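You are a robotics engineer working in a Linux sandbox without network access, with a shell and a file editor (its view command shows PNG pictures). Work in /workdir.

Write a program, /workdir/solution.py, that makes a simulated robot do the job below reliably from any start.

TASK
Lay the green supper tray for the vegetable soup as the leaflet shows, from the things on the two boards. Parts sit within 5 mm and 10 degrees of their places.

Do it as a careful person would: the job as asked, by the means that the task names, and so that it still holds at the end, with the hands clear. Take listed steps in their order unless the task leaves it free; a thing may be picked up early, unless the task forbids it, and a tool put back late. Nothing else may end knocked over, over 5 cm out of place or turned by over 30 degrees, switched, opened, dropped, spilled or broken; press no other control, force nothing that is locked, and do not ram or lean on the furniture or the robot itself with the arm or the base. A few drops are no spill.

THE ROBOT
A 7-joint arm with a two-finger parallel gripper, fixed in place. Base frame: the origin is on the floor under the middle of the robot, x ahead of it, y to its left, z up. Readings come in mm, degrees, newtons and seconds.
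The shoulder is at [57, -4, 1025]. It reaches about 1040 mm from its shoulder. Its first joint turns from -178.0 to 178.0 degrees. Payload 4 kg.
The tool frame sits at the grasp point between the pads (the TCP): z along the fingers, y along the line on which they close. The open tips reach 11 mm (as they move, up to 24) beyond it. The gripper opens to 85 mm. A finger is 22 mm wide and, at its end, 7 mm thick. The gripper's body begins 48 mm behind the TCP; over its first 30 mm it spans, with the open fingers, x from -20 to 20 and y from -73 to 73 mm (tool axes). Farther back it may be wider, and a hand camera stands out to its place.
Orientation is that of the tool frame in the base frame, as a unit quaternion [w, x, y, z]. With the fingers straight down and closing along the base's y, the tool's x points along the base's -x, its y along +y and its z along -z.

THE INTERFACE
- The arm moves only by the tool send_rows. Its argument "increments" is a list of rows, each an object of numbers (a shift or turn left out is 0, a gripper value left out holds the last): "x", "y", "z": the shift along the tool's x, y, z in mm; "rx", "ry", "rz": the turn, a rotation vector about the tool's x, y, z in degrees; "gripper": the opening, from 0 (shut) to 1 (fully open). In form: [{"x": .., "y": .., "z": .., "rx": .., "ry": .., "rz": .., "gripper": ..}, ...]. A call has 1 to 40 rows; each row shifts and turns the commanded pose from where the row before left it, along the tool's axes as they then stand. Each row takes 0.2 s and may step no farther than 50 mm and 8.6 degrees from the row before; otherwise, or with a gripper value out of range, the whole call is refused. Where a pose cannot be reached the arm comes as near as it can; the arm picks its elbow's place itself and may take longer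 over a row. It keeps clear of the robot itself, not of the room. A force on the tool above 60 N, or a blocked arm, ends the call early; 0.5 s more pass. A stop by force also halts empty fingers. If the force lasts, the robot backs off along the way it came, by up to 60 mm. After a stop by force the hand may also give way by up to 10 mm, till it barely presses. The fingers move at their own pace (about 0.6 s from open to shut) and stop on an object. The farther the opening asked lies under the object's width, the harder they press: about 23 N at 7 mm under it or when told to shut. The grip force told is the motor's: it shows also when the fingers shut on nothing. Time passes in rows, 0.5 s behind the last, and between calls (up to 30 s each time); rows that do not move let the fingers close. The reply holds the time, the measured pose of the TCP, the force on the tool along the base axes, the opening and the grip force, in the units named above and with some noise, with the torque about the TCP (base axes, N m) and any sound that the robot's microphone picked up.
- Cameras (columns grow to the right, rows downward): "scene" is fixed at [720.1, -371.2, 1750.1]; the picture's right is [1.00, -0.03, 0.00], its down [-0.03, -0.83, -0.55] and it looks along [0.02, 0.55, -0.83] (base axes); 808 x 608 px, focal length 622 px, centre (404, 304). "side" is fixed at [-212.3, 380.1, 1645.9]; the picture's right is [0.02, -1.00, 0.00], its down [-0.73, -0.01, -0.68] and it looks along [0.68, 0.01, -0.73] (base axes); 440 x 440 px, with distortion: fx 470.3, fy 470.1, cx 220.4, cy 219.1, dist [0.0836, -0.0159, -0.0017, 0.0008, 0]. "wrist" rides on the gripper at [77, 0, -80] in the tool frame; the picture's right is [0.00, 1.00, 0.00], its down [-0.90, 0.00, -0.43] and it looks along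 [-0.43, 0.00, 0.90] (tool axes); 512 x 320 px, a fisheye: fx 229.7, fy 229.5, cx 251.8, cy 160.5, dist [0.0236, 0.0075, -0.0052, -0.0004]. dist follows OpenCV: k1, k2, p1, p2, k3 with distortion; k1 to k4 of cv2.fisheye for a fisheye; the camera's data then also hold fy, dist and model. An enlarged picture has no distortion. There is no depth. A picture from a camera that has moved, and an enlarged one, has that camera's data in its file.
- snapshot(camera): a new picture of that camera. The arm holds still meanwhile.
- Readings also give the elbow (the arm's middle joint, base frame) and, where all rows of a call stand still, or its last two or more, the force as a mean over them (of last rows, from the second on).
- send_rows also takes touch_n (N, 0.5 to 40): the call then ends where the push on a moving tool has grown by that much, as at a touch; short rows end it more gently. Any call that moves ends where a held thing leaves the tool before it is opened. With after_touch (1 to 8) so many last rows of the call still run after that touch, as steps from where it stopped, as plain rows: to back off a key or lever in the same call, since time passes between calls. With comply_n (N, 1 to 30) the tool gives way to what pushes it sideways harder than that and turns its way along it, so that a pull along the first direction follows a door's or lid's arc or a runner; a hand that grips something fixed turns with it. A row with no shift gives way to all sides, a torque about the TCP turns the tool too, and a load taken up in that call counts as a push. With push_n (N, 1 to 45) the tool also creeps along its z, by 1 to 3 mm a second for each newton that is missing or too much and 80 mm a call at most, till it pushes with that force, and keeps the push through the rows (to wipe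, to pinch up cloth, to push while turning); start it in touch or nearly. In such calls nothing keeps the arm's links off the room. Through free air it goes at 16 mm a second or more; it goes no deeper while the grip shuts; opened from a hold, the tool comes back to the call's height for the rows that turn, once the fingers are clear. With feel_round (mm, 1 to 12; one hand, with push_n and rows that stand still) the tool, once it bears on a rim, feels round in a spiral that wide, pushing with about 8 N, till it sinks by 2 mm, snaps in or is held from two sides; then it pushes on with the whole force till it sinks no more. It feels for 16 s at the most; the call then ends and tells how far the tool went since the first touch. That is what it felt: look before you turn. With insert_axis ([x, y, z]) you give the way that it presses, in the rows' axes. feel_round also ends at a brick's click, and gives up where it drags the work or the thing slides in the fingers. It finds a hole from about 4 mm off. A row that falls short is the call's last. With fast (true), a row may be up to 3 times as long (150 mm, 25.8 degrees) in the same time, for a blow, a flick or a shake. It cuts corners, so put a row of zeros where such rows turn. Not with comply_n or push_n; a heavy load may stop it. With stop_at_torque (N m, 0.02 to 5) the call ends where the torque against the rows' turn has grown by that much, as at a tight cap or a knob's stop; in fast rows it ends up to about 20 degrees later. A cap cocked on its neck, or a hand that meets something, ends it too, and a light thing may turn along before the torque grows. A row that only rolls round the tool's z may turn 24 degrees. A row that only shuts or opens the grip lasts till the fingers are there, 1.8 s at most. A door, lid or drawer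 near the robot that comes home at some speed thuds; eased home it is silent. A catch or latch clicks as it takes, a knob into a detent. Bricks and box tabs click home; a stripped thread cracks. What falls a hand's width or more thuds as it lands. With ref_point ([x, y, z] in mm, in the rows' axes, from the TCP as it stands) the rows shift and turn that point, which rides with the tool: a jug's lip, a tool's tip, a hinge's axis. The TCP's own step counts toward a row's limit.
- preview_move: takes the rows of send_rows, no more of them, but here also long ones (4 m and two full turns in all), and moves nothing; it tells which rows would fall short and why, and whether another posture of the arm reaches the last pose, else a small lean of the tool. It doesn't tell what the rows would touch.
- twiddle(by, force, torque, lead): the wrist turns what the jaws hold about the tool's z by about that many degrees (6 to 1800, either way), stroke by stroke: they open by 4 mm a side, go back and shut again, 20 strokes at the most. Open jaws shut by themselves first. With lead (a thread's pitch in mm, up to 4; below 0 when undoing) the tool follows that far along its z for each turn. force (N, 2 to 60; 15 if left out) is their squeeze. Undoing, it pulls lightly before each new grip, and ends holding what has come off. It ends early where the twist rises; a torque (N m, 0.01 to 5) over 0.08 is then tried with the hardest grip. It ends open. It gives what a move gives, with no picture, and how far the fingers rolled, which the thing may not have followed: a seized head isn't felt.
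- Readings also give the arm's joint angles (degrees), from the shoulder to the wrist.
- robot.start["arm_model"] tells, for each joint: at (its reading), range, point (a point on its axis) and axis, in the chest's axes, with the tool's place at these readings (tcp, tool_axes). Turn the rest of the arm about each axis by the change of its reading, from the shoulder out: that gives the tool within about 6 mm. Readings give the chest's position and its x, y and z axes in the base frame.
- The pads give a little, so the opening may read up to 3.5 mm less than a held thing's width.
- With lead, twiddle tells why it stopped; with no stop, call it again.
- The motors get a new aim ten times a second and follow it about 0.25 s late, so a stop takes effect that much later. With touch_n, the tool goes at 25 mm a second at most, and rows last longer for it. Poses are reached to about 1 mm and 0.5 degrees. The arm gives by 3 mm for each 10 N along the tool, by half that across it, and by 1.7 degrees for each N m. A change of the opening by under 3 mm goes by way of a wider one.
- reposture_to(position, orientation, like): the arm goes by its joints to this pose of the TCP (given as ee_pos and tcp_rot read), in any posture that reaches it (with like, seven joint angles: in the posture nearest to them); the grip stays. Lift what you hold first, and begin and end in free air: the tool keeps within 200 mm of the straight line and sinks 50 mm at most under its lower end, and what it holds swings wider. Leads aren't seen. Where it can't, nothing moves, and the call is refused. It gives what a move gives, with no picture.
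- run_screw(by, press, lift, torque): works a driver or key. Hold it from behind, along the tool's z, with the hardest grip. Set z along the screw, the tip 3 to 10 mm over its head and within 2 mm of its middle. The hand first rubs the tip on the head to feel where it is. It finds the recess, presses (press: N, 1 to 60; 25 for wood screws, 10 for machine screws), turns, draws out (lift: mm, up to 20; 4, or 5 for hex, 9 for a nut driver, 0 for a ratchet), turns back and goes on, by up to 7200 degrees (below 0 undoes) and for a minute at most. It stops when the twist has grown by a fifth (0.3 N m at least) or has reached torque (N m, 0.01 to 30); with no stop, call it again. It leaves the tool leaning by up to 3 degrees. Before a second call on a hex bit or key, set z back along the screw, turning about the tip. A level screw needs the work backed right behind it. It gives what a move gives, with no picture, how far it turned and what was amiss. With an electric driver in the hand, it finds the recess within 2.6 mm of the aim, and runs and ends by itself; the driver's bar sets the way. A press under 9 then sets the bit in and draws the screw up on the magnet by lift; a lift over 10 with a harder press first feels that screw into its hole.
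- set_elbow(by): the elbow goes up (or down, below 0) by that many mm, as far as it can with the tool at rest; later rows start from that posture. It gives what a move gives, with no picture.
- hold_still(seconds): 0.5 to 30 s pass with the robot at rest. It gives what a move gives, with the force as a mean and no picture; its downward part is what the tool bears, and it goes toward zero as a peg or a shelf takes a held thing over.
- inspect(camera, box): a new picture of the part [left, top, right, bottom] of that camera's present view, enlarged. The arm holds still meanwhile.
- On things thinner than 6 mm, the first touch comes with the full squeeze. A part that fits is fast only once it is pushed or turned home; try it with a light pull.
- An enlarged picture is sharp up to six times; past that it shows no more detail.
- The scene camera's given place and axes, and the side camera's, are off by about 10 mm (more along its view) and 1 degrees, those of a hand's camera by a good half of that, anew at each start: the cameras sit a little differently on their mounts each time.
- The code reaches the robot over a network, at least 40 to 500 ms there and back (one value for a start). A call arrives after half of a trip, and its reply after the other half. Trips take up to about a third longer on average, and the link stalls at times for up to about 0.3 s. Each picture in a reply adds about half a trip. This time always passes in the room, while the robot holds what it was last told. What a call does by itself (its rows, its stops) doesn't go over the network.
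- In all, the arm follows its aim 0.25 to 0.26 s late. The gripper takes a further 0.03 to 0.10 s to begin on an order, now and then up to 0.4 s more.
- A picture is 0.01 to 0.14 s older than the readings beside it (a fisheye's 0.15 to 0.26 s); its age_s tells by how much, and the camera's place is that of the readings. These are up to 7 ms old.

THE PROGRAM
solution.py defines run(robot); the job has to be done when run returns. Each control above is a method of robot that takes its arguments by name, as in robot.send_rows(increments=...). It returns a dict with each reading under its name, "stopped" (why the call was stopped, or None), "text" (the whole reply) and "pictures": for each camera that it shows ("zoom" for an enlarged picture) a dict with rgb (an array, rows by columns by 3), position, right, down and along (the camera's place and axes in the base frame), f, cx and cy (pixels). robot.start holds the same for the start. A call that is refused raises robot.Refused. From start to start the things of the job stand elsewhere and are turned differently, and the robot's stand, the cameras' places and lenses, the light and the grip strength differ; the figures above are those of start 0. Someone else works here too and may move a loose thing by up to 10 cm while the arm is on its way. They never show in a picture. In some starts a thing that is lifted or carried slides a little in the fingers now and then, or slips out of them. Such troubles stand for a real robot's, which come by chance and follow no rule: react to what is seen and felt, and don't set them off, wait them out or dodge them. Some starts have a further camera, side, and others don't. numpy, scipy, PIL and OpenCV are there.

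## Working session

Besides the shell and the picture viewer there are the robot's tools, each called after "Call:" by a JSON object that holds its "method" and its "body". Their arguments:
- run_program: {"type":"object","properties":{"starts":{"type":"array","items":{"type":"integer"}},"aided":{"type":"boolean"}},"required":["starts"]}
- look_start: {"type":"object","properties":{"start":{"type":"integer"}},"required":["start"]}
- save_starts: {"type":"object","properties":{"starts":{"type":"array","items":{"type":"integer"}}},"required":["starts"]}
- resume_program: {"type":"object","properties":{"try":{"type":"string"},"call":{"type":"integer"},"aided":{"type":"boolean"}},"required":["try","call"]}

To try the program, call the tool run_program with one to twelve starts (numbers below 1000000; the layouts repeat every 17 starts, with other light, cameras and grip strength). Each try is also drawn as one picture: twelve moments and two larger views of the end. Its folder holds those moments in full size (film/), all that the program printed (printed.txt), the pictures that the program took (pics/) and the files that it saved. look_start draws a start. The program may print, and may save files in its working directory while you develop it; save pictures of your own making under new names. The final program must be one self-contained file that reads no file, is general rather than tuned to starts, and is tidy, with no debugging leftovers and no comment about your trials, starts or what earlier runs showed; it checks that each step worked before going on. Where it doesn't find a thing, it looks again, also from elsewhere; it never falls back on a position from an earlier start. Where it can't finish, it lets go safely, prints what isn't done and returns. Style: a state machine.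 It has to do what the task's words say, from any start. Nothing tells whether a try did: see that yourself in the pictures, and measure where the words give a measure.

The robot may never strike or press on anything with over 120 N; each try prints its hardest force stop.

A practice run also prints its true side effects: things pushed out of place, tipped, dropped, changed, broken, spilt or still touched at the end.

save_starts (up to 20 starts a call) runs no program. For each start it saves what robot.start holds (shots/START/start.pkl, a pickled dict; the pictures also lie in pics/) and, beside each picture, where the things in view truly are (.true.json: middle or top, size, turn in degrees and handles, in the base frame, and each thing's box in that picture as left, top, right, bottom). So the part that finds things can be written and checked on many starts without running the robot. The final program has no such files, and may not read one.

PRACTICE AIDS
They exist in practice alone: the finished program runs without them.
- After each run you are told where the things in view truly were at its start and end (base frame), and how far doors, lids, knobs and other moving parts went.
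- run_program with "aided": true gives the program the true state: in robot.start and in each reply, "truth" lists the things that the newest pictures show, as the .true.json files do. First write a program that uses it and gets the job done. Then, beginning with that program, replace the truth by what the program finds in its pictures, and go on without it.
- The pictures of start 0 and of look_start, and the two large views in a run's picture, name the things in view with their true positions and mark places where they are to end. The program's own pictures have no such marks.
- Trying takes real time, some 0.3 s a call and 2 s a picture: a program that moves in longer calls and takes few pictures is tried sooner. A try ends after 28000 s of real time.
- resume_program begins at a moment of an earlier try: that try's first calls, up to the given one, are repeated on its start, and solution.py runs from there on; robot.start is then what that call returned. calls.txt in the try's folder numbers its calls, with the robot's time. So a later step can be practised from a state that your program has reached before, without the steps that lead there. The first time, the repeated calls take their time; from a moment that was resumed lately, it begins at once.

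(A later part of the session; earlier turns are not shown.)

Call:
{"method": "run_program", "body": {"starts": [218,219,220,221], "aided": true}}

```text
start 218: the program ran to its end; ended at 2804 s after 967 calls; force stops 0; side effects: none; picture: runs/033_start218/film.png
truly, at the start (base frame, mm): green supper tray middle [533.0, 320.0, 738.0], turned -43.0 degrees; cruet block middle [809.0, 122.0, 752.0], turned -46.0 degrees; olive oil cruet middle [696.0, 131.0, 797.0], turned -46.0 degrees; salt pot middle [645.0, 83.0, 769.0], turned -46.0 degrees; pepper pot middle [744.0, 81.0, 769.0], turned -46.0 degrees; almond oil cruet middle [694.0, 32.0, 797.0], turned -46.0 degrees; yellow saucer middle [264.0, 678.0, 749.0], turned -49.0 degrees; yellow bowl middle [361.0, 568.0, 766.0], turned -49.0 degrees; toast rack middle [280.0, 498.0, 754.0], turned 41.0 degrees; toast half middle [768.0, -60.0, 768.0], turned -46.0 degrees; toast half middle [794.0, -35.0, 768.0], turned -46.0 degrees; toast half middle [820.0, -10.0, 768.0], turned -46.0 degrees; yellow spoon middle [193.0, 595.0, 750.0], turned -49.0 degrees; beech board middle [282.0, 599.0, 734.0], turned -49.0 degrees; tumbler middle [268.0, 863.0, 776.0], turned -45.0 degrees
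truly, at the end (base frame, mm): green supper tray middle [533.0, 320.0, 738.0], turned -43.0 degrees; cruet block middle [580.0, 370.0, 747.0], turned -43.0 degrees; olive oil cruet middle [526.0, 419.0, 798.0], turned -42.0 degrees; salt pot middle [562.0, 387.0, 770.0], turned -42.0 degrees; pepper pot middle [599.0, 354.0, 770.0], turned -43.0 degrees; almond oil cruet middle [635.0, 321.0, 798.0], turned -43.0 degrees; yellow saucer middle [451.0, 355.0, 744.0], turned -44.0 degrees; yellow bowl middle [451.0, 355.0, 765.0], turned -43.0 degrees; toast rack middle [583.0, 230.0, 749.0], turned -44.0 degrees; toast half middle [582.0, 230.0, 769.0], turned -44.0 degrees; toast half middle [600.0, 247.0, 769.0], turned -43.0 degrees; toast half middle [566.0, 211.0, 769.0], turned -44.0 degrees; yellow spoon middle [518.0, 284.0, 745.0], turned -133.0 degrees; beech board middle [776.0, 55.0, 742.0], turned -46.0 degrees; bread plate middle [728.0, 468.0, 749.0], turned -45.0 degrees; bread slice middle [746.0, 473.0, 769.0]
cruet block: it slipped out of the fingers
far toast: it slipped out of the fingers
far toast: it is no longer where it was
far toast: nothing bears it at its place
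far toast: it is not to be seen
far toast: it is not to be seen
far toast: it is no longer where it was
middle toast: it slipped out of the fingers
near toast: it slipped out of the fingers
The tray is laid.
t 2803.9 cpu 1137 MB 751 relaid ['far toast'] staged {'far toast': 2}

start 219: the program ran to its end; ended at 1518 s after 553 calls; force stops 0; side effects: none; picture: runs/033_start219/film.png
truly, at the start (base frame, mm): green supper tray middle [517.0, 320.0, 738.0], turned -45.0 degrees; cruet block middle [813.0, 136.0, 752.0], turned -52.0 degrees; olive oil cruet middle [701.0, 156.0, 797.0], turned -52.0 degrees; salt pot middle [646.0, 113.0, 769.0], turned -52.0 degrees; pepper pot middle [745.0, 101.0, 769.0], turned -52.0 degrees; almond oil cruet middle [690.0, 58.0, 797.0], turned -52.0 degrees; yellow saucer middle [290.0, 655.0, 749.0], turned -54.0 degrees; yellow bowl middle [379.0, 538.0, 766.0], turned -54.0 degrees; toast rack middle [292.0, 474.0, 754.0], turned 36.0 degrees; toast half middle [755.0, -41.0, 768.0], turned -52.0 degrees; toast half middle [783.0, -19.0, 768.0], turned -52.0 degrees; toast half middle [812.0, 4.0, 768.0], turned -52.0 degrees; yellow spoon middle [213.0, 578.0, 750.0], turned -54.0 degrees
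truly, at the end (base frame, mm): green supper tray middle [517.0, 320.0, 738.0], turned -45.0 degrees; cruet block middle [563.0, 366.0, 747.0], turned -45.0 degrees; olive oil cruet middle [511.0, 418.0, 798.0], turned -45.0 degrees; salt pot middle [546.0, 382.0, 770.0], turned -136.0 degrees; pepper pot middle [580.0, 350.0, 770.0], turned -52.0 degrees; almond oil cruet middle [615.0, 313.0, 798.0], turned -45.0 degrees; yellow saucer middle [437.0, 356.0, 744.0], turned -47.0 degrees; yellow bowl middle [437.0, 357.0, 765.0], turned -42.0 degrees; toast rack middle [564.0, 228.0, 749.0], turned -44.0 degrees; toast half middle [546.0, 211.0, 769.0], turned -45.0 degrees; toast half middle [565.0, 229.0, 769.0], turned -45.0 degrees; toast half middle [582.0, 247.0, 769.0], turned -45.0 degrees; yellow spoon middle [501.0, 285.0, 745.0], turned -135.0 degrees; beech board middle [774.0, 73.0, 742.0], turned -52.0 degrees; bread plate middle [728.0, 468.0, 749.0], turned -45.0 degrees; bread slice middle [746.0, 473.0, 769.0]
salt pot: it slipped out of the fingers
salt pot: it is no longer where it was
salt pot: it is no longer where it was
pepper pot: it slipped out of the fingers
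spoon: it slipped out of the fingers
The tray is laid.
t 1518.3 cpu 438 MB 780 relaid [] staged {}

start 220: the program ran to its end; ended at 1471 s after 570 calls; force stops 0; side effects: none; picture: runs/033_start220/film.png
truly, at the start (base frame, mm): green supper tray middle [512.0, 329.0, 738.0], turned -41.0 degrees; cruet block middle [777.0, 133.0, 752.0], turned -46.0 degrees; olive oil cruet middle [664.0, 142.0, 797.0], turned -46.0 degrees; salt pot middle [614.0, 93.0, 769.0], turned -46.0 degrees; pepper pot middle [712.0, 92.0, 769.0], turned -46.0 degrees; almond oil cruet middle [662.0, 43.0, 797.0], turned -46.0 degrees; yellow saucer middle [264.0, 660.0, 749.0], turned -55.0 degrees; yellow bowl middle [349.0, 540.0, 766.0], turned -55.0 degrees; toast rack middle [260.0, 479.0, 754.0], turned 35.0 degrees; toast half middle [737.0, -48.0, 768.0], turned -46.0 degrees; toast half middle [763.0, -23.0, 768.0], turned -46.0 degrees; toast half middle [789.0, 2.0, 768.0], turned -46.0 degrees; yellow spoon middle [184.0, 585.0, 750.0], turned -55.0 degrees; soup spoon middle [638.0, 557.0, 768.0], turned -48.0 degrees; soup bowl middle [618.0, 575.0, 758.0], turned -45.0 degrees; bread slice middle [746.0, 473.0, 769.0]
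truly, at the end (base frame, mm): green supper tray middle [512.0, 328.0, 738.0], turned -41.0 degrees; cruet block middle [556.0, 379.0, 747.0], turned -41.0 degrees; olive oil cruet middle [502.0, 427.0, 798.0], turned -41.0 degrees; salt pot middle [538.0, 394.0, 770.0], turned -41.0 degrees; pepper pot middle [576.0, 363.0, 770.0], turned -41.0 degrees; almond oil cruet middle [611.0, 330.0, 798.0], turned -42.0 degrees; yellow saucer middle [430.0, 360.0, 744.0], turned -44.0 degrees; yellow bowl middle [429.0, 359.0, 765.0], turned -24.0 degrees; toast rack middle [565.0, 240.0, 749.0], turned -41.0 degrees; toast half middle [548.0, 221.0, 769.0], turned -41.0 degrees; toast half middle [583.0, 259.0, 769.0], turned -41.0 degrees; toast half middle [566.0, 240.0, 769.0], turned -41.0 degrees; yellow spoon middle [497.0, 292.0, 745.0], turned -131.0 degrees; beech board middle [744.0, 67.0, 742.0], turned -46.0 degrees; bread plate middle [728.0, 468.0, 749.0], turned -45.0 degrees; bread slice middle [746.0, 473.0, 769.0]
bowl: it slipped out of the fingers
toast rack: it slipped out of the fingers
spoon: it slipped out of the fingers
The tray is laid.
t 1471.4 cpu 437 MB 757 relaid ['bowl'] staged {}

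start 221: the program ran to its end; ended at 1407 s after 554 calls; force stops 0; side effects: none; picture: runs/033_start221/film.png
truly, at the start (base frame, mm): green supper tray middle [524.0, 327.0, 738.0], turned -41.0 degrees; cruet block middle [813.0, 150.0, 752.0], turned -46.0 degrees; olive oil cruet middle [700.0, 159.0, 797.0], turned -46.0 degrees; salt pot middle [650.0, 110.0, 769.0], turned -46.0 degrees; pepper pot middle [749.0, 109.0, 769.0], turned -46.0 degrees; almond oil cruet middle [698.0, 60.0, 797.0], turned -46.0 degrees; yellow saucer middle [288.0, 665.0, 749.0], turned -50.0 degrees; yellow bowl middle [384.0, 553.0, 766.0], turned -50.0 degrees; toast rack middle [301.0, 484.0, 754.0], turned 40.0 degrees; toast half middle [773.0, -32.0, 768.0], turned -46.0 degrees; toast half middle [799.0, -7.0, 768.0], turned -46.0 degrees; toast half middle [825.0, 18.0, 768.0], turned -46.0 degrees; yellow spoon middle [216.0, 583.0, 750.0], turned -50.0 degrees; beech board middle [780.0, 83.0, 742.0], turned -46.0 degrees
truly, at the end (base frame, mm): green supper tray middle [524.0, 327.0, 738.0], turned -41.0 degrees; cruet block middle [568.0, 377.0, 747.0], turned -41.0 degrees; olive oil cruet middle [514.0, 425.0, 798.0], turned -47.0 degrees; salt pot middle [550.0, 393.0, 770.0], turned -41.0 degrees; pepper pot middle [586.0, 361.0, 770.0], turned -47.0 degrees; almond oil cruet middle [623.0, 330.0, 798.0], turned -78.0 degrees; yellow saucer middle [442.0, 359.0, 744.0], turned -42.0 degrees; yellow bowl middle [442.0, 359.0, 765.0], turned -41.0 degrees; toast rack middle [579.0, 240.0, 749.0], turned -41.0 degrees; toast half middle [563.0, 220.0, 769.0], turned -41.0 degrees; toast half middle [596.0, 259.0,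 769.0], turned -41.0 degrees; toast half middle [579.0, 240.0, 769.0], turned -41.0 degrees; yellow spoon middle [511.0, 291.0, 745.0], turned -131.0 degrees; beech board middle [780.0, 84.0, 742.0], turned -46.0 degrees; bread plate middle [728.0, 468.0, 749.0], turned -45.0 degrees; bread slice middle [746.0, 473.0, 769.0]
cruet block: it slipped out of the fingers
olive oil cruet: it slipped out of the fingers
almond oil cruet: it slipped out of the fingers
The tray is laid.
t 1406.5 cpu 396 MB 754 relaid [] staged {}
```

```bash
cd /workdir; ls; ls runs | tail -20; wc -l src/*.py; cat dev/build.sh
```

```text
dev
pics
runs
shots
solution.py
src
start0
028_start205
028_start206
028_start207
029_start208
029_start209
029_start210
029_start211
030_start207
030_start208
030_start212
030_start213
031_start207
032_start214
032_start215
032_start216
032_start217
033_start218
033_start219
033_start220
033_start221
   86 src/a_head.py
  213 src/b_shapes.py
  144 src/c_arm.py
  438 src/d_plan.py
  194 src/e_picture.py
  274 src/f_fit.py
  242 src/g_watch.py
  362 src/h_job.py
 1953 total
#!/bin/sh
cd /workdir; cat src/[a-z]_*.py > solution.py; [ "$1" = dev ] && sed "s/%DROPS%/dict($2)/" dev/hooks.py >> solution.py; python -c "import solution"
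```

```bash
cd /workdir; python -m dev.score runs/033* 2>&1 | tail -60
```

```text
033_start218 max 3.9 mm 1 deg | block 2.1 olive 1.2 salt 2.3 pepper 3.5 almond 3.9 saucer 1.2 bowl 1.2 rack 0.7 t1 1.0 t2 1.5 t3 2.4 spoon 0.9
033_start219 max 2.5 mm 1 deg | block 1.4 olive 1.5 salt 2.3 pepper 1.0 almond 2.5 saucer 0.8 bowl 0.6 rack 1.0 t1 0.2 t2 0.8 t3 0.3 spoon 1.2
033_start220 max 2.3 mm 0 deg | block 0.9 olive 1.7 salt 0.5 pepper 2.3 almond 0.4 saucer 1.4 bowl 0.2 rack 0.6 t1 0.8 t2 0.7 t3 1.1 spoon 0.7
033_start221 max 2.3 mm 0 deg | block 0.4 olive 1.5 salt 0.5 pepper 0.5 almond 0.8 saucer 1.4 bowl 1.4 rack 1.6 t1 2.3 t2 1.6 t3 1.8 spoon 1.7
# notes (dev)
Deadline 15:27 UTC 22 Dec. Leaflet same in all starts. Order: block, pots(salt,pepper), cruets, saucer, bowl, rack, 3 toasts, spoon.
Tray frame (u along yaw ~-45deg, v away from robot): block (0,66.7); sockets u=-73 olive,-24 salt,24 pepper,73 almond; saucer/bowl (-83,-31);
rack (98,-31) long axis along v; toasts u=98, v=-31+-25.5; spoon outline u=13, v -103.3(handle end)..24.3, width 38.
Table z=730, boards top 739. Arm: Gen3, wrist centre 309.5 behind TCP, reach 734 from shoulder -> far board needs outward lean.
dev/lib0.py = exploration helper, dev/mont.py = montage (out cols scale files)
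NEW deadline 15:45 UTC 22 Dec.
Pixel convention: subtract 0.5 from cx,cy. wrist inspect -> 512x512 pinhole, same axes, off-centre cx,cy. Arm settles ~1 s after a move: add still rows before pictures.
snapshot/inspect replies hold no readings. Commanded pose persists between calls (track it); never command unreachable poses.
Mount calibration from cloth patches (dev/cam.py calibrate) residual .15mm; start0 mount = [-.85,-.65,-9.1,.11,.14,-.12]
Geometry: block 200x54x26 sockets d38.5 (u=+-73) d33.5 (+-24) depth~20.5; rack base 90x54x6, 4 fins 11.7 wide pitch 25.5, chamfer from z24 to ridge 3 wide at z31;
toast 96x11x58 (sides +-45.5, +-47.5 at z45, top arc), ribs on board 62x8x14; cruet r18 z0-70, r9 z91-102, cap r10.6 z102-116, label z31-59; pot r15.5 z0-50, r12.5 z58, top 61;
bowl r52 z54 foot r24; saucer r61 z20; spoon lies bowl-up, handle end down on board.
```

```bash
cd /workdir; cat src/a_head.py src/b_shapes.py src/c_arm.py
```

```text
"""Lays the green supper tray as the leaflet "Soup place setting" shows.

Every thing is a known shape whose pose is fitted to pictures of the hand camera.
A state machine (class Job) takes the leaflet's steps in order; for each part it
looks, plans a grasp, picks, carries, looks again, sets down and checks the result.
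Lengths are in mm, angles in degrees, poses are 4 x 4 matrices in the base frame.
"""
from collections import Counter
from dataclasses import dataclass, field, replace
from functools import cached_property, lru_cache
from itertools import compress, product

import cv2
import numpy as np
from scipy.optimize import least_squares
from scipy.spatial import ConvexHull
from scipy.spatial.transform import Rotation

UP = np.array([0.0, 0.0, 1.0])


# ---------------------------------------------------------------- poses

def shift(x=0.0, y=0.0, z=0.0):
    pose = np.eye(4)
    pose[:3, 3] = x, y, z
    return pose


def turn(x=0.0, y=0.0, z=0.0):
    """The pose of a rotation vector."""
    pose = np.eye(4)
    pose[:3, :3] = Rotation.from_rotvec([x, y, z], degrees=True).as_matrix()
    return pose


def inverse(pose):
    return np.linalg.inv(pose)


def apply(pose, points):
    return np.asarray(points, float) @ pose[:3, :3].T + pose[:3, 3]


def unit(vectors):
    vectors = np.asarray(vectors, float)
    return vectors / np.maximum(np.linalg.norm(vectors, axis=-1, keepdims=True), 1e-9)


def wrap(angle, period=360.0):
    return (angle + period / 2) % period - period / 2


def bearing(vector):
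    return float(np.degrees(np.arctan2(vector[1], vector[0])))


def yaw(pose):
    return bearing(pose[:3, 0])


def angle_between(a, b):
    return float(np.degrees(np.arccos(np.clip(unit(a) @ unit(b), -1, 1))))


def rotation_vector(pose):
    return Rotation.from_matrix(pose[:3, :3]).as_rotvec(degrees=True)


def swing(a, b):
    """The shortest turn that takes direction a to direction b."""
    return turn(*(unit(np.cross(a, b)) * angle_between(a, b)))


def distance(a, b):
    return float(np.linalg.norm(a[:3, 3] - b[:3, 3]))


def grid(*axes):
    return np.stack(np.meshgrid(*axes, indexing='ij'), -1).reshape(-1, len(axes)).astype(float)


def downward(heading, pitch=0.0):
    """Fingers down with the camera towards heading; pitch points them towards the camera's side."""
    return turn(z=heading) @ turn(x=180) @ turn(y=pitch)


# ---------------------------------------------------------------- shapes

class Solid:
    """A convex body: its corners, bounding planes, edges and the colour that it shows."""

    def __init__(self, corners, colour=None, top_colour=None):
        hull = ConvexHull(corners)
        self.colour, self.top_colour = colour, top_colour or colour
        self.corners = hull.points[hull.vertices]
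        self.planes = np.unique(hull.equations.round(4), axis=0)
        self.triangles = hull.points[hull.simplices]
        self.normals = hull.equations[:, :3]
        edges = [(*np.delete(hull.simplices[face], k), face, other)
                 for face, others in enumerate(hull.neighbors) for k, other in enumerate(others)
                 if face < other and self.normals[face] @ self.normals[other] < 0.99999]
        edges = np.array(edges)
        self.edges = hull.points[edges[:, :2]]
        self.edge_normals = self.normals[edges[:, 2:]]
        self.creased = np.einsum('ij,ij->i', *self.edge_normals.transpose(1, 0, 2)) < 0.85

    def holds(self, point, grown):
        return (self.planes[:, :3] @ point + self.planes[:, 3]).max() < grown

    def span(self, origins, directions, grown=0.0):
        """Where lines enter and leave the body; they miss it where the entry lies past the exit."""
        slope = directions @ self.planes[:, :3].T
        slope = np.where(np.abs(slope) < 1e-7, 1e-7, slope)
        at = (grown - origins @ self.planes[:, :3].T - self.planes[:, 3]) / slope
        return np.where(slope < 0, at, -np.inf).max(-1), np.where(slope > 0, at, np.inf).min(-1)

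    def seen_edges(self, eye):
        """The edges that make its outline from there, and its creases on that side."""
        facing = np.einsum('eij,ej->ei', self.edge_normals, eye - self.edges[:, 0]) > 0
        return self.edges[(facing[:, 0] != facing[:, 1]) | (facing[:, 0] & self.creased)]

    def surface(self, spacing):
        """Points spread evenly over the faces, with their normals."""
        a, b, c = self.triangles.transpose(1, 0, 2)
        areas = np.cumsum(np.linalg.norm(np.cross(b - a, c - a), axis=1) / 2)
        k = np.arange(max(8, int(areas[-1] / spacing ** 2))) + 0.5
        face = np.searchsorted(areas, k / len(k) * areas[-1])
        s, t = np.sqrt(k * 0.7549 % 1)[:, None], (k * 0.5698 % 1)[:, None]
        return a[face] * (1 - s) + s * (b[face] * (1 - t) + c[face] * t), self.normals[face]


def box(xs, ys, zs):
    return [(x, y, z) for x in xs for y in ys for z in zs]


def circle(radius, z, x=0.0, count=40):
    a = np.arange(count) * 2 * np.pi / count
    return np.column_stack([x + radius * np.cos(a), radius * np.sin(a), np.full(count, float(z))])


def revolve(profile, count=32):
    return np.vstack([circle(radius, z, count=count) for radius, z in profile])


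def rounded(length, width, radius, z):
    """The outline of a rectangle with round corners."""
    a = np.radians([quarter * 90 + step for quarter in range(4) for step in range(0, 91, 15)])
    sx, sy = np.repeat([1, -1, -1, 1], 7), np.repeat([1, 1, -1, -1], 7)
    return np.column_stack([sx * (length / 2 - radius) + radius * np.cos(a),
                            sy * (width / 2 - radius) + radius * np.sin(a), np.full(28, float(z))])


def mirrored(half):
    """A closed outline from its half at y >= 0."""
    half = np.array(half, float)
    return np.vstack([half, (half * [1, -1, 1])[-2:0:-1]])


# How things may rest besides upright, as rotation vectors; from each a grasp leads to an earlier one.
FALLEN = {'pot': [(0, 90, 0)], 'cruet': [(0, 90, 0)], 'toast': [(0, 87.5, 0), (90, 0, 0)],
          'rack': [(0, 90, 0), (90, 0, 0), (180, 0, 0)]}


@dataclass(eq=False)
class Shape:
    """A kind of thing; its origin is the middle of its foot as it stands in the leaflet."""
    kind: str
    solids: list
    symmetry: float                              # the turn that leaves it the same; 0 if round
    lines: list = field(default_factory=list)    # closed lines to be seen on it, besides its edges
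    outlined: bool = True                        # whether its solids' edges are to be seen

    def __post_init__(self):
        self.corners = np.vstack([solid.corners for solid in self.solids])
        self.hull = Solid(self.corners)
        self.height = self.corners[:, 2].max()
        self.middle = np.array([0, 0, self.height / 2])
        self.radius = np.linalg.norm(self.corners - self.middle, axis=1).max()
        self.points = np.vstack([self.corners] + [solid.surface(7)[0] for solid in self.solids])
        self.twists = [turn(z=spin) for spin in range(0, 360, self.symmetry or 15)]
        self.rests = [shift()] + [self.resting(turn(*way)) for way in FALLEN.get(self.kind, [])]

    def resting(self, turned):
        """Its pose when it rests, turned so, with its middle over the origin."""
        pose = turned @ shift(*-self.middle)
        return shift(z=-apply(pose, self.corners)[:, 2].min()) @ pose


def pot_shape(colour):
    return Shape('pot', [Solid(revolve([(14.5, 0), (15.5, 1), (15.5, 50), (12.5, 58.5), (1, 61)]), colour)], 0)


def cruet_shape(oil, label, cap):
    return Shape('cruet', [Solid(revolve([(17, 0), (18, 1), (18, 33)])),
                           Solid(revolve([(18.1, 33), (18.1, 60.3)]), label),
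                           Solid(revolve([(18, 60.3), (18, 70.5), (9, 91.3)]), oil),
                           Solid(revolve([(8.8, 91.3), (8.8, 102)], 20)),
                           Solid(revolve([(10.8, 102), (10.8, 115), (9.8, 116)]), cap)], 0)


def rack_shape():
    fin = [(-6, 6), (6, 6), (-6, 23.7), (6, 23.7), (-1.7, 31), (1.7, 31)]
    fins = [Solid([(k * SLOT_PITCH + x, y, z) for x, z in fin for y in (-26.1, 26.1)], 'steel')
            for k in (-1.5, -0.5, 0.5, 1.5)]
    return Shape('rack', [Solid(box((-45, 45), (-26.8, 26.8), (0, 6)), 'steel')] + fins, 180)


def toast_shape():
    half = [(45.5, 0), (47.5, 45), (43, 51), (37, 55), (20, 57.3), (0, 58)]
    return Shape('toast', [Solid([(side * x, y, z) for x, z in half for side in (-1, 1)
                                  for y in (-5.4, 5.4)], 'toast')], 180)


def spoon_shape():
    rim = mirrored([(-63.5, 0, 28), (-61.5, 6, 26.5), (-57, 11.5, 24), (-49, 16.5, 20), (-39, 18.6, 16),
                    (-29, 17.6, 12.5), (-19, 14.6, 10), (-9, 11, 8), (1, 8.5, 7), (13, 7, 6.5), (30, 6.5, 6),
                    (48, 6.8, 5), (57, 6.6, 4), (61.5, 4.2, 3), (63.3, 0, 2.5)])
    keel = np.array([(-52, 0, 12), (-35, 0, 3), (-14, 0, 0), (1, 0, 1), (13, 0, 2), (57, 0, 0)])
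    whole = np.vstack([rim, keel])
    return Shape('spoon', [Solid(whole[(whole[:, 0] >= a) & (whole[:, 0] <= b)], 'yellow')
                           for a, b in ((-70, -9), (-9, 13), (13, 70))], 360, [rim], outlined=False)


SOCKETS = {'olive oil cruet': (-73, 19.25), 'salt pot': (-24, 16.75),
           'pepper pot': (24, 16.75), 'almond oil cruet': (73, 19.25)}   # place along the block, radius
SOCKET_FLOOR, BLOCK_TOP = 5.5, 26.0
SLOT_PITCH, SLOT_FLOOR = 25.5, 6.0
SAUCER_FLOOR = 4.5
TRAY_FLOOR, BOARD_TOP = 3.2, 9.0
TRAY_WALL = ((-8.5, -3.7, -2.2, 0.0, 0.5), (TRAY_FLOOR, 9.6, 16, 16, 0))   # height by distance from the rim

TRAY = Shape('tray', [Solid(np.vstack([rounded(306, 201, 18, 0), rounded(320, 215, 25, 14.7)]), 'green')], 180)
BOARD = Shape('board', [Solid(np.vstack([rounded(280, 215, 12, z) for z in (0, BOARD_TOP)]), 'beech')], 180)
BLOCK = Shape('block', [Solid(box((-100, 100), (-27, 27), (0, BLOCK_TOP)), 'walnut')], 180,
              [circle(radius, BLOCK_TOP, x) for x, radius in SOCKETS.values()])
SAUCER = Shape('saucer', [Solid(revolve([(31, 0), (46.7, 8), (60.9, 17.6)], 64), 'yellow')], 0)
BOWL = Shape('bowl', [Solid(revolve([(24, 0), (38, 13), (45.5, 26), (50.2, 38), (52, 54)], 56), 'yellow', 'cream')], 0,
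             [circle(49.4, 53.8, count=56)])
TOAST = toast_shape()
RIBS = Shape('ribs', [Solid(box((-31, 31), (-14.5, 14.5), (0, 14)))], 180)    # that hold a toast up on the board

# The parts, the plainest to see first.
SHAPES = {'cruet block': BLOCK, 'bowl': BOWL, 'saucer': SAUCER, 'toast rack': rack_shape(),
          'olive oil cruet': cruet_shape('olive', 'navy', 'red'),
          'almond oil cruet': cruet_shape('almond', 'purple', 'white'),
          'far toast': TOAST, 'middle toast': TOAST, 'near toast': TOAST,
          'pepper pot': pot_shape('black'), 'salt pot': pot_shape('white'), 'spoon': spoon_shape()}

# The leaflet, in the order of its steps: what each part stands on, and its pose there.
# The tray's x runs to the diner's right, its y away from the diner.
LEAFLET = {
    'cruet block': ('tray', shift(0, 65.8, TRAY_FLOOR)),
    **{name: ('cruet block', shift(SOCKETS[name][0], 0, SOCKET_FLOOR))
       for name in ('salt pot', 'pepper pot', 'olive oil cruet', 'almond oil cruet')},
    'saucer': ('tray', shift(-82.8, -31, TRAY_FLOOR)),
    'bowl': ('saucer', shift(0, 0, SAUCER_FLOOR)),
    'toast rack': ('tray', shift(97.8, -31, TRAY_FLOOR) @ turn(z=90)),
    **{name: ('toast rack', shift(k * SLOT_PITCH, 0, SLOT_FLOOR) @ turn(z=-90))
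       for name, k in (('far toast', 1), ('middle toast', 0), ('near toast', -1))},
    'spoon': ('tray', shift(13, -39, TRAY_FLOOR) @ turn(z=-90)),
}


# ---------------------------------------------------------------- the hand

CAMERA_IN_TOOL = np.array([[0, -0.9035, -0.4286, 77], [1, 0, 0, 0], [0, -0.4286, 0.9035, -80], [0, 0, 0, 1]])
FULL_OPENING, PAD_HALF_WIDTH = 85.0, 11.0


def fingertip(opening):
    """How far the tips reach beyond the TCP."""
    return float(np.sqrt(57.5 ** 2 - (opening / 2 - 5.7) ** 2) - 33)


@lru_cache(maxsize=None)
def hand_shape(opening):
    """The gripper and its cameras in the tool frame, at an opening in whole mm."""
    y, z = opening / 2, fingertip(opening)
    crank = np.interp(opening, (0, 45, 85), (57, 62, 62.5)), np.interp(opening, (0, 45, 85), (-65, -77, -89))

    def link(half_width, *joints):
        return [(x, jy + 7 * np.cos(a), jz + 7 * np.sin(a)) for x in (-half_width, half_width)
                for jy, jz in joints for a in np.arange(8) * np.pi / 4]

    finger = [box((-11, 11), (y, y + 7), (z - 37.5, z)),
              box((-7.5, 7.5), (y + 7, y + 13.5), (z - 40, z - 6.5)),
              link(13.5, (y + 7.5, z - 44), (y + 26, z - 50), crank),
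              link(13.5, (y + 7.5, z - 44), (13, -78)),
              link(19.5, (0.7 * y + 9, 0.7 * z - 54), (13, -78)),
              link(8, (31, -84), crank)]
    body = [box((-12, 12), (-16, 16), (-50,)) + box((-15, 15), (-42, 42), (-84, -103)),
            revolve([(38, -103), (38, -150), (46, -152), (46, -260)], 12),
            box((-55, -32), (-16, 16), (-121, -84)),
            box((37, 77), (-50, 50), (-169, -139)),
            apply(shift(81, 0, -101) @ turn(y=-25), box((-48, 14), (-14, 14), (-14, 14)))]
    parts = [np.array(part) * [1, side, 1] for part in finger for side in (-1, 1)] + body
    return Shape('hand', [Solid(part) for part in parts], 180)


# ---------------------------------------------------------------- the arm

SHOULDER = np.array([60.0, 0.0, 1025.0])
UPPER_ARM, FOREARM, WRIST_TO_TCP = 420.8, 314.4, 309.5
ROW_TIME, MAX_ROWS = 0.2, 40


def hand_angles(tool):
    """The hand's heading, counted on from the arm's own bearing, and its lean as a rotation vector."""
    lean = swing(-UP, tool[:3, 2])
    arm = bearing(apply(tool, (0, 0, -WRIST_TO_TCP)) - SHOULDER)
    return arm + wrap(yaw(lean.T @ tool) - arm), rotation_vector(lean), arm


def between(a, b, shares):
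    """Poses on the straight way from a to b; the hand never turns through the wrist's end stop."""
    (heading_a, lean_a, _), (heading_b, lean_b, _) = hand_angles(a), hand_angles(b)
    return [shift(*(a[:3, 3] * (1 - s) + b[:3, 3] * s)) @ turn(*(lean_a * (1 - s) + lean_b * s))
            @ downward(heading_a * (1 - s) + heading_b * s) for s in shares]


def reach_margin(tool):
    """How far a pose is from the arm's limits, in mm or degrees; below 0 it is out of reach."""
    wrist = apply(tool, (0, 0, -WRIST_TO_TCP)) - SHOULDER
    span = np.linalg.norm(wrist)
    if not 300 < span < 722:
        return min(span - 300, 722 - span)
    drop = np.degrees(np.arccos((FOREARM ** 2 + span ** 2 - UPPER_ARM ** 2) / (2 * FOREARM * span)))
    forearm = apply(turn(*(unit(np.cross(UP, wrist)) * drop)), wrist)
    heading, _, arm = hand_angles(tool)
    return min(722 - span, 2 * (110 - angle_between(forearm, tool[:3, 2])), 150 - abs(heading - arm))


def eased(leg, speed):
    """Row poses along a list of poses, that begin and end gently; speed is the top speed."""
    times = np.cumsum([0] + [max(distance(a, b) / speed, np.linalg.norm(rotation_vector(inverse(a) @ b)) / 36)
                             for a, b in zip(leg, leg[1:])])
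    if times[-1] < 1e-4:
        return []
    count = int(np.ceil(1.6 * times[-1] / ROW_TIME)) + 1
    wanted = times[-1] * (1 - np.cos(np.pi * np.arange(1, count) / count)) / 2
    marks = np.interp(wanted, times, np.arange(len(leg)))
    return [between(leg[int(mark)], leg[int(mark) + 1], [mark % 1])[0] for mark in marks] + [leg[-1]]


def rows_through(start, poses):
    rows = []
    for pose in poses:
        step = inverse(start) @ pose
        values = np.round([*step[:3, 3], *rotation_vector(step)], 4).tolist()
        rows.append(dict(zip(('x', 'y', 'z', 'rx', 'ry', 'rz'), values)))
        start = pose
    return rows


class Setback(Exception):
    """A step has not worked."""


class Arm:
    """Moves the tool to poses in the base frame and keeps the newest readings."""

    def __init__(self, robot):
        self.robot = robot
        self.read(robot.start)
        self.aim = self.tool.copy()

    def read(self, reply):
        w, x, y, z = reply['tcp_rot']
        self.tool = shift(*reply['ee_pos'])
        self.tool[:3, :3] = Rotation.from_quat([x, y, z, w]).as_matrix()
        self.gap = reply['finger_gap']
        self.squeeze = reply['grasp_force']
        self.joints = reply['joint angles']
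        self.stopped = reply['stopped'] or ('the arm fell short' if 'out of reach' in reply['text'] else None)

    def send(self, poses, openings=None, **options):
        """One row to each pose. Tells whether all rows ran."""
        for first in range(0, len(poses), MAX_ROWS):
            part = poses[first:first + MAX_ROWS]
            rows = rows_through(self.aim, part)
            for row, opening in zip(rows, [] if openings is None else openings[first:]):
                row['gripper'] = float(np.clip(opening / FULL_OPENING, 0, 1))
            self.read(self.robot.send_rows(increments=rows, **options))
            self.aim = part[-1]
            if self.stopped or distance(self.aim, self.tool) > 12:
                self.aim = self.tool.copy()
                return False
        return True

    def follow(self, legs, speed):
        """Along each leg, a list of poses, and to rest."""
        return self.send([pose for leg in legs for pose in eased(leg, speed)] + [legs[-1][-1]] * 2)

    def move(self, *goals, speed=220.0):
        """Straight from goal to goal, through free air."""
        return self.follow([between(a, b, np.linspace(0, 1, 9)) for a, b in zip([self.aim, *goals], goals)], speed)

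    def travel(self, legs, speed=220.0):
        if not self.follow(legs, speed):
            raise Setback(self.stopped or 'the arm fell short')

    def settle(self, goal):
        """Takes out what a move has left between the measured pose and the goal, sideways above all."""
        for _ in range(3):
            off = (goal[:3, 3] - self.tool[:3, 3]) * [1, 1, 0.4]
            if np.linalg.norm(off) < 0.6 and np.linalg.norm(rotation_vector(inverse(goal) @ self.tool)) < 0.6:
                break
            self.aim = self.tool.copy()
            self.travel([[self.aim, goal]], speed=80)
        self.aim = self.tool.copy()

    def feel(self, goal, step, force):
        """Straight to the goal in short rows. Tells whether it got there untouched."""
        count = max(1, int(np.ceil(distance(self.aim, goal) / step)))
        return self.send(between(self.aim, goal, np.arange(1, count + 1) / count), touch_n=force)

    def open_to(self, opening):
        return self.send([self.aim], [opening])

    def can_follow(self, goals):
        """Whether the arm, from its present posture, reaches all along the way through the goals."""
        poses = [self.aim]
        for goal in goals:
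            count = 1 + int(abs(hand_angles(goal)[0] - hand_angles(poses[-1])[0]) // 45)
            poses += between(poses[-1], goal, np.arange(1, count + 1) / count)
        return 'would fall short' not in self.robot.preview_move(increments=rows_through(self.aim, poses[1:]))['text']

    def reposture(self, goal):
        """Goes to a high pose by the joints, with the elbow up and the wrist unwound; else by the straight way."""
        heading, _, arm = hand_angles(goal)
        x, y, z, w = Rotation.from_matrix(goal[:3, :3]).as_quat().tolist()
        try:
            self.read(self.robot.reposture_to(position=goal[:3, 3].tolist(), orientation=[w, x, y, z],
                                              like=[arm, 25, 0, 85, 0, 55, heading - arm]))
            self.aim = self.tool.copy()
        except self.robot.Refused:
            self.move(goal)

    @property
    def askew(self):
        """Whether the elbow has drifted far to one side, or the wrist is bent backwards."""
        return abs(self.joints[2]) > 40 or abs(self.joints[4]) > 90 or self.joints[5] < 0
```

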